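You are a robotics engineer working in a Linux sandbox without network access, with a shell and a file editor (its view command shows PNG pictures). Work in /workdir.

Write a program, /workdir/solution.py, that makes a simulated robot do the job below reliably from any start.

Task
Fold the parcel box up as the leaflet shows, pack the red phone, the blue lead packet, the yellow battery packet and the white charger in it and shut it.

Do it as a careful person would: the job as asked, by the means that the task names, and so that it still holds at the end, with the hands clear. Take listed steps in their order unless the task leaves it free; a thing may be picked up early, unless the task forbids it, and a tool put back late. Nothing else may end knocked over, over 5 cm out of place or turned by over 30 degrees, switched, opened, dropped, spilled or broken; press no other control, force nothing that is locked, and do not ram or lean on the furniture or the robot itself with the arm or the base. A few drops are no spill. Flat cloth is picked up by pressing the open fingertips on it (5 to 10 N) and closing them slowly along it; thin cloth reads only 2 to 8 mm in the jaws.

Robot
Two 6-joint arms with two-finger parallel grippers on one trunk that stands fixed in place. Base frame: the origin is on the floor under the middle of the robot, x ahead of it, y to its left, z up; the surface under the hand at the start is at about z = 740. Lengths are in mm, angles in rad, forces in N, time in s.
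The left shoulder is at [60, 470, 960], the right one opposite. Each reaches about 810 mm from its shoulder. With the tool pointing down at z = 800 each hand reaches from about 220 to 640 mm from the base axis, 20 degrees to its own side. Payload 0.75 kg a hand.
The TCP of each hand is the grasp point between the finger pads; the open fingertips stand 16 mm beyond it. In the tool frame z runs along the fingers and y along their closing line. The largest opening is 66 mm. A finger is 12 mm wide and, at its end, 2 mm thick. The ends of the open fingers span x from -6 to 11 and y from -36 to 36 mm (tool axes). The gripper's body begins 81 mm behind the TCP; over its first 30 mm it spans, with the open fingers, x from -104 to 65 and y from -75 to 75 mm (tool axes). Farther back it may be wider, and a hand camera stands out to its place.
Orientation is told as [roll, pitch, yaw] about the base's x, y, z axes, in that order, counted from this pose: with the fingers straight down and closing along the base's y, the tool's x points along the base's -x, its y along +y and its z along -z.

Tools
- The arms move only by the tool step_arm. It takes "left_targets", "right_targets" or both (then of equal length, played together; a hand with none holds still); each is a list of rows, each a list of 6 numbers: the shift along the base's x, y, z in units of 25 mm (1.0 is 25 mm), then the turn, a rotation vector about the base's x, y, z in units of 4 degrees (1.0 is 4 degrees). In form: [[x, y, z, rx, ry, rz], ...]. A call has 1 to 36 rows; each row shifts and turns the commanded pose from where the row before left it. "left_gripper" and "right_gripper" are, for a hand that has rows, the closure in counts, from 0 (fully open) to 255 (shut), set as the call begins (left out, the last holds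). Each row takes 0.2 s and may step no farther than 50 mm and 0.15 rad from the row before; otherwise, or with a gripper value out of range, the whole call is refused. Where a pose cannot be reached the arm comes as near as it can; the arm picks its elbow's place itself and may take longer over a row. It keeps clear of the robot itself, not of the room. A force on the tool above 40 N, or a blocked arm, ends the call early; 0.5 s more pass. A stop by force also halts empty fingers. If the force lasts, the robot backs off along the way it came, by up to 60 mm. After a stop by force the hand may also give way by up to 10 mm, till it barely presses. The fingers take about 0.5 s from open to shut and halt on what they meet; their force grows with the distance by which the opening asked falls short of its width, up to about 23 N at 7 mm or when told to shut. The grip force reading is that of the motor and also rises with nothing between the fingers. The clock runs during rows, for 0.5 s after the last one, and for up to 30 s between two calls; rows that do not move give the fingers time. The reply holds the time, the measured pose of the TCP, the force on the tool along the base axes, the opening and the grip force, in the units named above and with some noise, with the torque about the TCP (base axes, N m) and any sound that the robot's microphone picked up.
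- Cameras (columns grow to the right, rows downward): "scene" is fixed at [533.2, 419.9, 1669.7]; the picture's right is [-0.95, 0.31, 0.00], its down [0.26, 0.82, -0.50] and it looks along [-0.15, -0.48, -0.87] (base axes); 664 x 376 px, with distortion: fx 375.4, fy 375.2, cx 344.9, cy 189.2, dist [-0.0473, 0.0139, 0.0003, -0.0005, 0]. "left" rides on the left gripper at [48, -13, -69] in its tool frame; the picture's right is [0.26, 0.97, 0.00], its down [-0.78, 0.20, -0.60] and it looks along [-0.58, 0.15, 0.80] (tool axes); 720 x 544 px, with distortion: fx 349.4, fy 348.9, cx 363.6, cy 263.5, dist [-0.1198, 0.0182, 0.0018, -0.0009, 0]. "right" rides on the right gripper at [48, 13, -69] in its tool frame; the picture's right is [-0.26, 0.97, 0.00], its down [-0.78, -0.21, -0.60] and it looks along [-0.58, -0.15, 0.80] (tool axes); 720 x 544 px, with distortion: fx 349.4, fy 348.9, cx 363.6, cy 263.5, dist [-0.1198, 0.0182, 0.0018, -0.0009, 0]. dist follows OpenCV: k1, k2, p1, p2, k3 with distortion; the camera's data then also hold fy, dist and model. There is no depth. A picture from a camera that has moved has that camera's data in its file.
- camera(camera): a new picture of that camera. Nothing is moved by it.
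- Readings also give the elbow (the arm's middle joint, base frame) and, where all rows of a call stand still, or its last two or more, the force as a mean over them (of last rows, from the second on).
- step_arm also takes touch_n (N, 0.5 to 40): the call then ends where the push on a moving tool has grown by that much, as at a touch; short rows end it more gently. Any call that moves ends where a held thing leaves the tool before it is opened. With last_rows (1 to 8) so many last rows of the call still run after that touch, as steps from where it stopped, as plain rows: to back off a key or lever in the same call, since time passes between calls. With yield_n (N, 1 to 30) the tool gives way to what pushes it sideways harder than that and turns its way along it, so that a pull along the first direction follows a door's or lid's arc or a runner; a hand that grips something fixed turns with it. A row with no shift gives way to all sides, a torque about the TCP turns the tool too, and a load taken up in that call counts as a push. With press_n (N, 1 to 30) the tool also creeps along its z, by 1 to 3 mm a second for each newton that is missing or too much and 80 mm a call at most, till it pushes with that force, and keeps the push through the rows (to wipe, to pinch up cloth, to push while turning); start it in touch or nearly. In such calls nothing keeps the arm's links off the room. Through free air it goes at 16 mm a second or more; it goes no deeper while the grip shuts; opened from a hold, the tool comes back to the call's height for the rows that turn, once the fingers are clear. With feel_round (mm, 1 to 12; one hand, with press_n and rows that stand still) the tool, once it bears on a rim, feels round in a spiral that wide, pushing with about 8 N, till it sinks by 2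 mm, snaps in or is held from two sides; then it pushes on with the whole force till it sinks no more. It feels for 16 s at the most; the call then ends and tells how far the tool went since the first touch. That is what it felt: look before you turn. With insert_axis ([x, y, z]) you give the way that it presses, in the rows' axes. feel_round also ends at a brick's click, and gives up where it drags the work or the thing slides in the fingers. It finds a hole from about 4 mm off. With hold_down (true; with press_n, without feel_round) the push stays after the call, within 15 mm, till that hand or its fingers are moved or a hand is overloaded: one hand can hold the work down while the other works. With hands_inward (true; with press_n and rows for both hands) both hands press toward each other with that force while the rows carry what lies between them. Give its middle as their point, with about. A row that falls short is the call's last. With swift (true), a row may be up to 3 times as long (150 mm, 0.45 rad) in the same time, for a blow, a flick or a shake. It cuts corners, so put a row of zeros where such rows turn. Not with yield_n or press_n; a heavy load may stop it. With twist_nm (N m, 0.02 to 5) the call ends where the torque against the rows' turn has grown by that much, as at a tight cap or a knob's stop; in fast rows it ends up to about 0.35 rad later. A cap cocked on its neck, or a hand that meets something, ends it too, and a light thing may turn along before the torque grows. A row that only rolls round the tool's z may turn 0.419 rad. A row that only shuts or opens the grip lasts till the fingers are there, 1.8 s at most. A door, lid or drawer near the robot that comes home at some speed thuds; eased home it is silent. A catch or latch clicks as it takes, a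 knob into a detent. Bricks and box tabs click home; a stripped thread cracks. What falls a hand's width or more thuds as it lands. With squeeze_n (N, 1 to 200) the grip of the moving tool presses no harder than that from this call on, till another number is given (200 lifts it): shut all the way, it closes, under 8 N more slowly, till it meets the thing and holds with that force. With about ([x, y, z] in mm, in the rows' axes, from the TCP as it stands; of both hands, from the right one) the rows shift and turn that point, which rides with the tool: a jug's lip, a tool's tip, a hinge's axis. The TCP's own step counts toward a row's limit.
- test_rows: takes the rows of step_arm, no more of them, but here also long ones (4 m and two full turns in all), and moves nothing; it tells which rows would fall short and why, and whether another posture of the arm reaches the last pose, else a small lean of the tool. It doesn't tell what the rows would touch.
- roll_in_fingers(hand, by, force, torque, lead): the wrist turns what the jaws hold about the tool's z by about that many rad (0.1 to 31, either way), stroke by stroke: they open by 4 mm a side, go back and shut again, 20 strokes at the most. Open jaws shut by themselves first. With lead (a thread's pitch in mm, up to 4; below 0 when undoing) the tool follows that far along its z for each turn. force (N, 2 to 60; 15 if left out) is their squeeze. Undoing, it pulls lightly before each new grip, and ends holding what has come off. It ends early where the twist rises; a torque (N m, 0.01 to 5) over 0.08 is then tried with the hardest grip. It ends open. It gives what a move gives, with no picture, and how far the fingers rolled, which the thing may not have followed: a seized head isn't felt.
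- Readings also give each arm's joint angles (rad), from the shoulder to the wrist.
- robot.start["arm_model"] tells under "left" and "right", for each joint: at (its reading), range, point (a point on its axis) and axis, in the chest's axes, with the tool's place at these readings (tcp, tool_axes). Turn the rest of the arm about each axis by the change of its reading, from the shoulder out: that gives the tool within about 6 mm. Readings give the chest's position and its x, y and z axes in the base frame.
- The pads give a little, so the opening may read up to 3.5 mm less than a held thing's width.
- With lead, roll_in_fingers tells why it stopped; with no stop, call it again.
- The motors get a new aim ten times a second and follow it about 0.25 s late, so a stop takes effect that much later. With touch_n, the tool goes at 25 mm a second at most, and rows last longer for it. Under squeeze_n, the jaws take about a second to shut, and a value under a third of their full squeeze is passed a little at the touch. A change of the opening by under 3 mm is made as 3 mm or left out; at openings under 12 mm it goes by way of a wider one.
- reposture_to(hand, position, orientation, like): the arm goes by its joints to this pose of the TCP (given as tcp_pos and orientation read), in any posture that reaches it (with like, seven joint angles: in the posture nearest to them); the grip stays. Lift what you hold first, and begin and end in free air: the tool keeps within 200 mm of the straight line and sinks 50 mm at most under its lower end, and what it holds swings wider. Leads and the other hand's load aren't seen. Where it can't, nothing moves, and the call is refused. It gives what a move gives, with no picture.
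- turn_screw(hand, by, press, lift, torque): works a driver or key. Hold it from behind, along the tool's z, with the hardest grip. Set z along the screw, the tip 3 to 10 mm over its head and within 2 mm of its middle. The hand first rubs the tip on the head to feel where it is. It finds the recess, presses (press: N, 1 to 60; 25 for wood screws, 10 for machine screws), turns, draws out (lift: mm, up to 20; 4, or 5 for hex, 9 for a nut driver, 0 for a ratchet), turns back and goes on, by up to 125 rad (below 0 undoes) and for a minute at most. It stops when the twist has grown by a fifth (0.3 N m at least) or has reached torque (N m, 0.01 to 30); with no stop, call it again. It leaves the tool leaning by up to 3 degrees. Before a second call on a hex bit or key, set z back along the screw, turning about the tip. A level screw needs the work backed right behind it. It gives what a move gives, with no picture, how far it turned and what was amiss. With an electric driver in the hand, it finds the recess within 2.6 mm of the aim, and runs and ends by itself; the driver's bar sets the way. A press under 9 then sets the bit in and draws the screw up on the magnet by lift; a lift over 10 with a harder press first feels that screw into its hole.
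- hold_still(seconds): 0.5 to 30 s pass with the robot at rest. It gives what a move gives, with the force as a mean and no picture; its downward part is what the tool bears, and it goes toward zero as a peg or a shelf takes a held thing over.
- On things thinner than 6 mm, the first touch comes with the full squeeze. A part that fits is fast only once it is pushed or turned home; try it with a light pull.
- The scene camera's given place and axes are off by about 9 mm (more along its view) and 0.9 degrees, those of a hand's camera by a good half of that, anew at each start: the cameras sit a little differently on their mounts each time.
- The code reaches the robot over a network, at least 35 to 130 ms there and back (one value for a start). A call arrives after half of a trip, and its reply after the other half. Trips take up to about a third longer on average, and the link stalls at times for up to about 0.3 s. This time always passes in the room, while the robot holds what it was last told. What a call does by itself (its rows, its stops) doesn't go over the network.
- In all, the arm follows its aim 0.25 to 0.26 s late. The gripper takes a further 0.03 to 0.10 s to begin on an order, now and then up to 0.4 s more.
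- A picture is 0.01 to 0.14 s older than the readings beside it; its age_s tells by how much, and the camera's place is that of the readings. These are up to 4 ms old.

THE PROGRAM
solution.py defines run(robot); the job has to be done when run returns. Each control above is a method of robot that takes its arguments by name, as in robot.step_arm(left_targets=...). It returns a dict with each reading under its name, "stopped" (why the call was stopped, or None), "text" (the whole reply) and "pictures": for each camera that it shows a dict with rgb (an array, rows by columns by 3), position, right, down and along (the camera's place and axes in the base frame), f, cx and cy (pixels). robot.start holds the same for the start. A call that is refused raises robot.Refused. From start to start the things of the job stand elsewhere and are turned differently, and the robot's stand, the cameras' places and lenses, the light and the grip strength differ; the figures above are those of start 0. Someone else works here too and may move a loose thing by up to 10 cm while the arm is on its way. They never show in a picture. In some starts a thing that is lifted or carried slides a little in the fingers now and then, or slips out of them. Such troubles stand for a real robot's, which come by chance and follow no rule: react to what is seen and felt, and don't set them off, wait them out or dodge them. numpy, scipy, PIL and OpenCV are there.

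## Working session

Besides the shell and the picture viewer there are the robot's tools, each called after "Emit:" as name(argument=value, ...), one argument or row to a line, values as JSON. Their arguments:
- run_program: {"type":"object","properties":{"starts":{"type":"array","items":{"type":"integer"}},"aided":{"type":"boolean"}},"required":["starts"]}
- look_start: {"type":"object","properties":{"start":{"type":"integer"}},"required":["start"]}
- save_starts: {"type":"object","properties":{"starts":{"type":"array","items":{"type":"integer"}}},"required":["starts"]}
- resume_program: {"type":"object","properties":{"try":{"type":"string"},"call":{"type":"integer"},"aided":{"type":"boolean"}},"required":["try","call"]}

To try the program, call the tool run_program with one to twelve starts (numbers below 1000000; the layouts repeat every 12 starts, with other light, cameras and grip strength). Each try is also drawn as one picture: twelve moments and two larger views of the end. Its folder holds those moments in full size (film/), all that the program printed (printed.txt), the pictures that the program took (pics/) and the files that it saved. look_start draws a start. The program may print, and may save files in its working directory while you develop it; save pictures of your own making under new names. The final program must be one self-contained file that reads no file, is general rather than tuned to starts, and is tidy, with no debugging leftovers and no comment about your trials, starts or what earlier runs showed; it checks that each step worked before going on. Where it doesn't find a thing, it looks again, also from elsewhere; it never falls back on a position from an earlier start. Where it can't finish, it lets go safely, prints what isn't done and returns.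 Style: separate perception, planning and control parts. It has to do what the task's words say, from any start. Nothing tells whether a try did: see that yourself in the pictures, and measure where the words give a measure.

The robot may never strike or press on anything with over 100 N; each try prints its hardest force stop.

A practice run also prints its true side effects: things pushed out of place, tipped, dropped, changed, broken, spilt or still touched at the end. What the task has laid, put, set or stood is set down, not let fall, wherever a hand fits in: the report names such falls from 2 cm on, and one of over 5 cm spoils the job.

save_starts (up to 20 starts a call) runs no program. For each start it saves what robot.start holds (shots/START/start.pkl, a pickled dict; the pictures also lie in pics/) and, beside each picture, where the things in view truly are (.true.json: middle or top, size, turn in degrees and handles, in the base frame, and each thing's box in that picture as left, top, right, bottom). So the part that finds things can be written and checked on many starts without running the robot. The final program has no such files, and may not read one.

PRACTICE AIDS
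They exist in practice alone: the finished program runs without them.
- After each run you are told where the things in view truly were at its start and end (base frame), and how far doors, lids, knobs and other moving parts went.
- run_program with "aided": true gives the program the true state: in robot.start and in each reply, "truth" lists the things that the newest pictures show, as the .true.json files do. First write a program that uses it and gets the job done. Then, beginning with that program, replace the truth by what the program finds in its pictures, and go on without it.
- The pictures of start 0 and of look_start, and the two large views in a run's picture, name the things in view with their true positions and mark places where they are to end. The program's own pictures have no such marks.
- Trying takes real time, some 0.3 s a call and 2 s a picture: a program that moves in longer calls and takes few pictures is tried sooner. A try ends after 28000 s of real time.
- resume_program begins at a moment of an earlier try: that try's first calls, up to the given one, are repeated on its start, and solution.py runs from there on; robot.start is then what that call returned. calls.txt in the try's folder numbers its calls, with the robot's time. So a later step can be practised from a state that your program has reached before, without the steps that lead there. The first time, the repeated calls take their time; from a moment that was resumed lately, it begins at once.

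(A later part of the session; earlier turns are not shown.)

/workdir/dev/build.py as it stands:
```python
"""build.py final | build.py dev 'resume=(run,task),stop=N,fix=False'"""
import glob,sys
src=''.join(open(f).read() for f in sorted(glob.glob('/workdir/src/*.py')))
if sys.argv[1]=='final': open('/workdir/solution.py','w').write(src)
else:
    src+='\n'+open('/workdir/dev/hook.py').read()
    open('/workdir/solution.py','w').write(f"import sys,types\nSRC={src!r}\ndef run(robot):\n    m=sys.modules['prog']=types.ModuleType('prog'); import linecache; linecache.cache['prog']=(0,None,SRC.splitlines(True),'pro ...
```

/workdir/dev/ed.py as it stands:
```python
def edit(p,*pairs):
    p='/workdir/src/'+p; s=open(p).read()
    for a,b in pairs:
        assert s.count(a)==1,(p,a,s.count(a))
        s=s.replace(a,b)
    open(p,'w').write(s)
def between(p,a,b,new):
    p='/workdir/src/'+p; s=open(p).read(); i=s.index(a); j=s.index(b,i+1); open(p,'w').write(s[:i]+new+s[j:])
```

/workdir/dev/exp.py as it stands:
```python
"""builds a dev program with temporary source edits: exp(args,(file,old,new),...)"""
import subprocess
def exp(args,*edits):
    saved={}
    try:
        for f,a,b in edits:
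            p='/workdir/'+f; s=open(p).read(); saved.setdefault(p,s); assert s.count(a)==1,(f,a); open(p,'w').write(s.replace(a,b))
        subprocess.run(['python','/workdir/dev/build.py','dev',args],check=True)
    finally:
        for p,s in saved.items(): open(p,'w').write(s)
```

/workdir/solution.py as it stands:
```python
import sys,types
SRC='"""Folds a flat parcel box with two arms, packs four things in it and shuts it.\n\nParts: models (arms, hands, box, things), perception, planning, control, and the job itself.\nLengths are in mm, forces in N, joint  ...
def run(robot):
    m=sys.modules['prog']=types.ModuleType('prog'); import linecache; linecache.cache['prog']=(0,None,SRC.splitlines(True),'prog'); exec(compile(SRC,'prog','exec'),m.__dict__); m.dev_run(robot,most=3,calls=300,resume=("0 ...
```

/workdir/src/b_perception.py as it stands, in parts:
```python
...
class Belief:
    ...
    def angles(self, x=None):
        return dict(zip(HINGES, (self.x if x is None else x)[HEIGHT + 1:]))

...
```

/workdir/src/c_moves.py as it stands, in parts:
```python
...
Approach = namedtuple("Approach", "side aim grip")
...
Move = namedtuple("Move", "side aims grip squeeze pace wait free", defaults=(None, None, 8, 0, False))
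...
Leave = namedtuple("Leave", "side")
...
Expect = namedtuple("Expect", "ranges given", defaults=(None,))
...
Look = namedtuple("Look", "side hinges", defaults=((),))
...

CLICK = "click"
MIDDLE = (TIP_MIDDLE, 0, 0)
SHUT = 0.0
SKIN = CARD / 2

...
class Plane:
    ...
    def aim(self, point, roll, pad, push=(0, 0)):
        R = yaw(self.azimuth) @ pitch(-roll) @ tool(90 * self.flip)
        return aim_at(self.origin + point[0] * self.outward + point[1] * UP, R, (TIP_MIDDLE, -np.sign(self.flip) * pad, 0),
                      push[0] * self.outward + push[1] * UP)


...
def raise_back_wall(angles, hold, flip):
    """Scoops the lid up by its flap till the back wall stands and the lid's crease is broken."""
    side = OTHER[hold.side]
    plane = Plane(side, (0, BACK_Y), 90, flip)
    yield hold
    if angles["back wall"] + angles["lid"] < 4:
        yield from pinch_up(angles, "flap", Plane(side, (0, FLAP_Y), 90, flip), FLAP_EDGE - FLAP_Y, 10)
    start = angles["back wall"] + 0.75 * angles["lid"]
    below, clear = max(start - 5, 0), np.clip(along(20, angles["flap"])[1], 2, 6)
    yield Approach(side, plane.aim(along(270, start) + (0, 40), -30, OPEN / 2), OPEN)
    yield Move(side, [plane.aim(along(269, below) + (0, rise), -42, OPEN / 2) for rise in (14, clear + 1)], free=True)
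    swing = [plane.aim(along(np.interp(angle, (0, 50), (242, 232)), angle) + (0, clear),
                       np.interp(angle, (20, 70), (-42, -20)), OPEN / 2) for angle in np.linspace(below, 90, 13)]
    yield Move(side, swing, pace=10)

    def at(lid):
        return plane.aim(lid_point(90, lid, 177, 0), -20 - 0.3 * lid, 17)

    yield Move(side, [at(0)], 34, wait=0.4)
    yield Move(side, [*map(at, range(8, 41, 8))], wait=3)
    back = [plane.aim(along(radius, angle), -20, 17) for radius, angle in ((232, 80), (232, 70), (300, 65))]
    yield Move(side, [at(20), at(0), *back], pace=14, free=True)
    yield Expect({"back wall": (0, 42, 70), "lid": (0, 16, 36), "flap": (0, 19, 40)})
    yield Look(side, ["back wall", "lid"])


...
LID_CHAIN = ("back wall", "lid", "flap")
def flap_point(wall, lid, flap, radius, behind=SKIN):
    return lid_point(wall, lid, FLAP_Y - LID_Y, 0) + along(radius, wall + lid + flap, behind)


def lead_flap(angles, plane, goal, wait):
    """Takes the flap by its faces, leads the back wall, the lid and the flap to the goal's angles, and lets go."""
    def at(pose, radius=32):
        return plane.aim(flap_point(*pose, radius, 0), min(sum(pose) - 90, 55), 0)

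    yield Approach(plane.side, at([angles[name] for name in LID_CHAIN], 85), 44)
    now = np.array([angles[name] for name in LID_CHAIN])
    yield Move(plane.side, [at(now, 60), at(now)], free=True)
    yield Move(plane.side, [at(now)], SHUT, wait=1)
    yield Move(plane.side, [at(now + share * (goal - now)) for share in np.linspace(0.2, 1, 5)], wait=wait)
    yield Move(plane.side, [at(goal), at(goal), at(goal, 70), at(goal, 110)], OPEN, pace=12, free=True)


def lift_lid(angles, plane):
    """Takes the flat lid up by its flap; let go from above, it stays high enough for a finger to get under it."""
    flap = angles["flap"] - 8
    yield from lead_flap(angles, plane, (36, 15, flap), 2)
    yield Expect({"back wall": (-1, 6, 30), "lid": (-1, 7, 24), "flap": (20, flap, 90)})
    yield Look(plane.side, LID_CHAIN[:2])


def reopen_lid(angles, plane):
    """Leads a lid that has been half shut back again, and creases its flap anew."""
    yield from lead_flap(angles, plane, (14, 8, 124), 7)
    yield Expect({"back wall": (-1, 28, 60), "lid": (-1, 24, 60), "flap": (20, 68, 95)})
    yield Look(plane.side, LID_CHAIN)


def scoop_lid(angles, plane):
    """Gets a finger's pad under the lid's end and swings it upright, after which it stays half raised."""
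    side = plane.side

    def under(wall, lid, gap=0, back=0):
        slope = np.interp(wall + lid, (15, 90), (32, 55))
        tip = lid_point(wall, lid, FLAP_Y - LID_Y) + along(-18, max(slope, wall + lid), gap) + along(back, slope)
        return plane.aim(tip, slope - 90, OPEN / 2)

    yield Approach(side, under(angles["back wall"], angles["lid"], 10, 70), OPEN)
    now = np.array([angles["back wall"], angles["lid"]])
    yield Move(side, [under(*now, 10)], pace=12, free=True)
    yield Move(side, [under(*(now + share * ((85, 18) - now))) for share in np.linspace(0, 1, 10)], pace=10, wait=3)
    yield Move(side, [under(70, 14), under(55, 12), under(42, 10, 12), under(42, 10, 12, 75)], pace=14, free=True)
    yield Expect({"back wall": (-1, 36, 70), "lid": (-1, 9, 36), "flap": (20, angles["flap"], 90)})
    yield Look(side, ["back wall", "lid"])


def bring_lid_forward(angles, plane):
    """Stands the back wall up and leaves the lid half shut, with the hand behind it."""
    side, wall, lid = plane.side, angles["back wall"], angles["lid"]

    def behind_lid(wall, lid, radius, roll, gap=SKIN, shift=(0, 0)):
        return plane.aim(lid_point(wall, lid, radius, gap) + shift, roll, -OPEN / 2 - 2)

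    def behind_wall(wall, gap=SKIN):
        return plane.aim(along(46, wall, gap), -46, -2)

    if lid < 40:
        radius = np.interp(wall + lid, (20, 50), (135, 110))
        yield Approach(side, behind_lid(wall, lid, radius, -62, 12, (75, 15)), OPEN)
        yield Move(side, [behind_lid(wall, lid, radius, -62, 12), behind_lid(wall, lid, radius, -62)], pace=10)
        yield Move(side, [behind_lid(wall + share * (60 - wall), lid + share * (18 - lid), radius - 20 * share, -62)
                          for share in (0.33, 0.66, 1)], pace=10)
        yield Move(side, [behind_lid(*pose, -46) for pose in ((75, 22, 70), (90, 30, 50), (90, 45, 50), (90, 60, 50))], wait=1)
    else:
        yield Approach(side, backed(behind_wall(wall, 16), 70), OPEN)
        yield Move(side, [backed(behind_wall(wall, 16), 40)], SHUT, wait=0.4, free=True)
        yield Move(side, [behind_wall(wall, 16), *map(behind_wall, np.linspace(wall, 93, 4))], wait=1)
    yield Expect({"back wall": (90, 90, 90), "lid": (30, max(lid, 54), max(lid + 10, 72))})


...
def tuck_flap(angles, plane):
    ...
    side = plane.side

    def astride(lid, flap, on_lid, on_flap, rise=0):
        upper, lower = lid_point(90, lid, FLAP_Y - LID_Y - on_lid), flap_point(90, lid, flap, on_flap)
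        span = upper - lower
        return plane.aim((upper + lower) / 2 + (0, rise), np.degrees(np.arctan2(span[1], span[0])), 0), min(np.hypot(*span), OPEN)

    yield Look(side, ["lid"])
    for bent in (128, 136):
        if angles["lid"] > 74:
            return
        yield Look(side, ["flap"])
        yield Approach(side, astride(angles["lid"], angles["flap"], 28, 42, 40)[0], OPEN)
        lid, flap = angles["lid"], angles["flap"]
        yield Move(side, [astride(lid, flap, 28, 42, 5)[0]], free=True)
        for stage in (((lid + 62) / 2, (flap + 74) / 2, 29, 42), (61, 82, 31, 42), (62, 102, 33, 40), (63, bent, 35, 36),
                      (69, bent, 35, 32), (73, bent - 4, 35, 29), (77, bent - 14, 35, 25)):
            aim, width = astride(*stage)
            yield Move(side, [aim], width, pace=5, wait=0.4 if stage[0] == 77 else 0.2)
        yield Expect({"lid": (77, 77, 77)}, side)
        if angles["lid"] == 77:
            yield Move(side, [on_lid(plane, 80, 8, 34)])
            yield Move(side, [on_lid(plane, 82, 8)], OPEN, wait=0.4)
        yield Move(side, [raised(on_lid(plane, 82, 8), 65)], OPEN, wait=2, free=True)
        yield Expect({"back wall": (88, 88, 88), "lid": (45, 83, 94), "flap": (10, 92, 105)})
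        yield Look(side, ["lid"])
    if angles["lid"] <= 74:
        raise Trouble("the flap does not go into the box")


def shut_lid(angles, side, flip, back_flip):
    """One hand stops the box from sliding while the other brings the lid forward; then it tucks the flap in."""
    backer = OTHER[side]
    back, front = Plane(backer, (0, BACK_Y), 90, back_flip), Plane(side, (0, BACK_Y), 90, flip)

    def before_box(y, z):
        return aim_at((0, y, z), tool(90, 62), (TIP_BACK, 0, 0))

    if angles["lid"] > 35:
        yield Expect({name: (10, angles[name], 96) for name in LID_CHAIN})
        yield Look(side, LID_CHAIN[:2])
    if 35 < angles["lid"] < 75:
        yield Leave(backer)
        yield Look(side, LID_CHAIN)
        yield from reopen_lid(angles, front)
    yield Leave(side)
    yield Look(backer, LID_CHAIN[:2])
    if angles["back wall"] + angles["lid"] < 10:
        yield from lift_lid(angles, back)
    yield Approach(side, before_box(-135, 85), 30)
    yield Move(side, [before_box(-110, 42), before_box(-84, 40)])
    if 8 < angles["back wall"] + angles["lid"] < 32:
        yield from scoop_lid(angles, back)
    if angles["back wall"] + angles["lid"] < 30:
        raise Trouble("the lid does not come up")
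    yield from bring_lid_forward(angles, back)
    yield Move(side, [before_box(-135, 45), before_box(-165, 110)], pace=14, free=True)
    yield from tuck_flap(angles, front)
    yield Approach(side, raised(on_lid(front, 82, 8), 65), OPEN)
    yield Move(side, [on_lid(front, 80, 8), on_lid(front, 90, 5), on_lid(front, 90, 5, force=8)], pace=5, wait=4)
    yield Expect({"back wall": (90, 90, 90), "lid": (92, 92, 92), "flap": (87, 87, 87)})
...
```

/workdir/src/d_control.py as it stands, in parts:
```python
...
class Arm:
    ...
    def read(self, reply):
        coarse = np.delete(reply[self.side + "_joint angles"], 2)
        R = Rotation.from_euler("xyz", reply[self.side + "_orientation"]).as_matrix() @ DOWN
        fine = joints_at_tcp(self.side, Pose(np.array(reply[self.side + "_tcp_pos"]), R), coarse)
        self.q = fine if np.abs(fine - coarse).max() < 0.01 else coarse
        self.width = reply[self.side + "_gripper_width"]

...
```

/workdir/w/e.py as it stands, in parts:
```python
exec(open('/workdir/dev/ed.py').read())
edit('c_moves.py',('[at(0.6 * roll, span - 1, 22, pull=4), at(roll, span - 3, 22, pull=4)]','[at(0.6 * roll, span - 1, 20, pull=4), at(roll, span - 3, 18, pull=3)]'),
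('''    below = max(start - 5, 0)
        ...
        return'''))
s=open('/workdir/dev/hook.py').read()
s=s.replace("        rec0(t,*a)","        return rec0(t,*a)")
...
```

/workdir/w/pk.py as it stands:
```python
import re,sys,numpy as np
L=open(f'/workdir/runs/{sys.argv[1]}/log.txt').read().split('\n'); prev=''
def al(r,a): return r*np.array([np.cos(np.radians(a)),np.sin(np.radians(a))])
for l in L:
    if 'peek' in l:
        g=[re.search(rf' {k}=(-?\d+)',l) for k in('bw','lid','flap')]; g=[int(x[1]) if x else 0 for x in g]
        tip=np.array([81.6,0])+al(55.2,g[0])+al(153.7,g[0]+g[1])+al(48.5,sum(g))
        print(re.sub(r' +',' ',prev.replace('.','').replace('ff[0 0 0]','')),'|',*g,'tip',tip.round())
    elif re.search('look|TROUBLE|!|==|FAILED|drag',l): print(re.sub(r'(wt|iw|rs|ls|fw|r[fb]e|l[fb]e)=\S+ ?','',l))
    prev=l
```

```bash
cd /workdir; python - <<'E'
exec(open('/workdir/dev/ed.py').read())
between('c_moves.py','def lead_flap(','def scoop_lid(','''def lift_lid(angles, plane):
    """Takes the flat lid up by its flap; let go from above, it stays high enough for a finger to get under it."""
    side = plane.side

    def at(pose, radius=32):
        return plane.aim(flap_point(*pose, radius, 0), sum(pose) - 90, 0)

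    yield Approach(side, at([angles[name] for name in LID_CHAIN], 85), 44)
    now = np.array([angles[name] for name in LID_CHAIN])
    top = np.array([36, 15, now[2] - 8])
    yield Move(side, [at(now, 60), at(now)], free=True)
    yield Move(side, [at(now)], SHUT, wait=1)
    yield Move(side, [at(now + share * (top - now)) for share in np.linspace(0.2, 1, 5)], wait=2)
    yield Move(side, [at(top), at(top), at(top, 70), at(top, 110)], OPEN, pace=12, free=True)
    yield Expect({"back wall": (-1, 6, 30), "lid": (-1, 7, 24), "flap": (20, top[2], 90)})
    yield Look(side, ["back wall", "lid"])


''')
edit('c_moves.py',('''    if angles["lid"] > 35:
        yield Expect({name: (10, angles[name], 96) for name in LID_CHAIN})
        yield Look(side, LID_CHAIN[:2])
    if 35 < angles["lid"] < 75:
        yield Leave(backer)
        yield Look(side, LID_CHAIN)
        yield from reopen_lid(angles, front)
    yield Leave(side)
    yield Look(backer, LID_CHAIN[:2])
''','''    yield Leave(side)
    yield Look(backer, ["back wall", "lid"])
'''),('''    if 8 < angles["back wall"] + angles["lid"] < 32:
''','''    if angles["lid"] > 35:
        yield Expect({name: (10, angles[name], 96) for name in LID_CHAIN})
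        yield Look(backer, ["back wall", "lid"])
    if 8 < angles["back wall"] + angles["lid"] < 32:
'''),('''    yield Look(side, LID_CHAIN[:2])
''','''    yield Look(side, ["back wall", "lid"])
'''),('if angles["lid"] > 74:','if angles["lid"] > 76:'),('if angles["lid"] <= 74:','if angles["lid"] <= 76:'),('for bent in (128, 136):','for bent in (128, 134, 140):'),
('    if lid < 40:\n','    if lid < 30:\n'))
exec(open('/workdir/dev/exp.py').read())
exp('most=3,calls=300,resume=("063_start8",15),peek=(505,900)',
 ('src/c_moves.py','''    for bent in (128, 134, 140):
''','''    for bent in (128, 134, 140):
        bad = isinstance(angles, Live) and bool(BAD) and BAD.pop()
'''),
 ('src/c_moves.py','''            aim, width = astride(*stage)
''','''            aim, width = astride(*((stage[0], min(stage[1], 80), *stage[2:]) if bad else stage))
'''),
 ('src/c_moves.py','CLICK = "click"\n','CLICK = "click"\nBAD=[1]\nclass Live(dict): pass\n'),
 ('dev/hook.py','n0=P.n\n','n0=P.n; h.angles=Live(h.angles)\n'))
E
```

```text
(no output)
```

Emit:
resume_program(
  try="063_start8",
  call=453,
  aided=true,
)

```text
start 8: the program ran to its end; ended at 1276 s after 97 calls; force stops 0; side effects: none; picture: runs/071_start8/film.png
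truly, at the start (base frame, mm): parcel box middle [379.0, -165.0, 741.0], turned 166.0 degrees; red phone middle [420.0, 102.0, 748.0], turned -102.0 degrees; parcel box inside top [379.0, -167.0, 743.0], turned 166.0 degrees; blue lead packet middle [426.0, 278.0, 750.0], turned 21.0 degrees; yellow battery packet middle [565.0, 122.0, 748.0], turned -43.0 degrees; white charger middle [275.0, 238.0, 752.0], turned -142.0 degrees; parcel box right front ear middle [279.0, -30.0, 741.0], turned to -0.0 degrees (shut 90.0, open 0.0); parcel box right side middle [254.0, -135.0, 741.0], turned to 0.0 degrees (shut 90.0, open 0.0); parcel box front wall middle [405.0, -59.0, 741.0], turned to -0.0 degrees (shut 90.0, open 0.0); parcel box wall top middle [412.0, -29.0, 741.0], turned to -0.0 degrees (shut 90.0, open 0.0); parcel box inner wall middle [419.0, 1.0, 741.0], turned to -0.0 degrees (shut 90.0, open 0.0); parcel box right back ear middle [229.0, -239.0, 741.0], turned to 0.0 degrees (shut 90.0, open 0.0); parcel box back wall middle [354.0, -271.0, 741.0], turned to -0.0 degrees (shut 90.0, open 0.0); parcel box left front ear middle [530.0, -91.0, 741.0], turned to -0.0 degrees (shut 90.0, open 0.0); parcel box left side middle [505.0, -195.0, 741.0], turned to 0.0 degrees (shut 90.0, open 0.0); parcel box right lid wing middle [214.0, -348.0, 741.0], turned to 0.0 degrees (shut 90.0, open 0.0)
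truly, at the end (base frame, mm): parcel box middle [404.0, 78.0, 741.0], turned 171.0 degrees; parcel box inside top [404.0, 76.0, 743.0], turned 171.0 degrees; parcel box wall top middle [416.0, 156.0, 797.0], turned to 81.5 degrees (shut 90.0, open 0.0)
truly, parts that move: parcel box right front ear turns from 90 (shut) to 0 (open) degrees: -0 at the start, -0 to 89.6 on the way, 89.6 at the end; parcel box right side turns from 90 (shut) to 0 (open) degrees: 0 at the start, 0 to 89.7 on the way, 89.7 at the end; parcel box front wall turns from 90 (shut) to 0 (open) degrees: -0 at the start, -0 to 89.5 on the way, 89.5 at the end; parcel box wall top turns from 90 (shut) to 0 (open) degrees: -0 at the start, -0 to 81.8 on the way, 81.5 at the end; parcel box inner wall turns from 90 (shut) to 0 (open) degrees: -0 at the start, -0 to 97.7 on the way, 97.7 at the end; parcel box right back ear turns from 90 (shut) to 0 (open) degrees: 0 at the start, 0 to 90.1 on the way, 89.4 at the end; parcel box back wall turns from 90 (shut) to 0 (open) degrees: -0 at the start, -0.1 to 90.5 on the way, 87.8 at the end; parcel box left front ear turns from 90 (shut) to 0 (open) degrees: -0 at the start, -0 to 89.6 on the way, 89.6 at the end
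DONE
```

```bash
cd /workdir; python w/pk.py 071_start8 | tail -n +15 | sed 's/ rw=.*//; s/F\[[^]]*\] //'
```

```text
#497 look l ok d[ 4. -2. -0.] bw=90 lid=58 flap=53
#505 l [ -4 -57 77] e[-1 -1 0] w49 g0 | 87 81 69 tip [-92.  46.]
#507 l [ -4 -58 78] e[-0 0 1] w49 g0 | 88 81 61 tip [-99.  47.]
#509 l [ -3 -73 74] e[-0 2 3] w66 g0 | 90 81 61 tip [-100.   41.]
#511 l [ -3 -75 137] e[-0 -0 2] w65 g0 | 86 67 61 tip [-92.  98.]
#513 look l ok bw=86 lid=67 flap=61 
#515 look l ok bw=86 lid=67 flap=61 
#516 l [ -4 -63 107] e[-1 -1 0] w66 g0 | 86 68 61 tip [-92.  95.]
#518 l [ -3 -60 104] e[-0 -1 -1] w61 g1 | 86 69 64 tip [-92.  89.]
#520 l [ -4 -53 108] e[-0 -1 1] w58 g0 | 85 68 72 tip [-85.  90.]
#522 l [ -4 -47 106] e[-1 -2 3] w49 g1 | 85 70 91 tip [-73.  76.]
#524 l [ -5 -40 101] e[-2 -5 -0] w31 g2 | 85 72 127 tip [-43.  68.]
#526 l [ -4 -44 91] e[-1 -4 0] w29 g3 | 86 74 123 tip [-48.  60.]
#528 l [ -4 -47 83] e[-1 -4 -1] w29 g3 | 86 78 120 tip [-51.  50.]
#530 l [ -5 -49 76] e[-1 -1 1] w35 g1 | 87 81 111 tip [-58.  39.]
#532 l [ -3 -56 78] e[-0 2 1] w33 g0 | 88 82 95 tip [-72.  34.]
#534 l [ -3 -72 73] e[0 2 3] w66 g0 | 88 84 93 tip [-73.  28.]
#536 l [ -3 -75 137] e[-0 -0 1] w66 g0 | 87 84 93 tip [-72.  31.]
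#538 look l ok bw=87 lid=84 flap=93(92?) 
#540 look l ok bw=87 lid=84 flap=93(92?) 
#542 l [ -2 -77 50] e[ 1 -1 -4] ff[ 0 0 -8] w66 g0 | 89 93 87 tip [-72.   1.]
#544 r [ -4 161 148] e[-1 -1 -1] w66 g0 | 89 93 87 tip [-72.   1.]
#546 l [ -2 -75 166] e[1 2 1] w66 g0 | 88 94 86 tip [-72.   1.]
#549 look l ok d[ 8. -3.  0.] bw=88 lid=94(91) flap=86 lw=100(103)
== end #549 t229
```

```bash
cd /workdir; python dev/build.py dev 'most=10,calls=1000'
```

```text
(no output)
```

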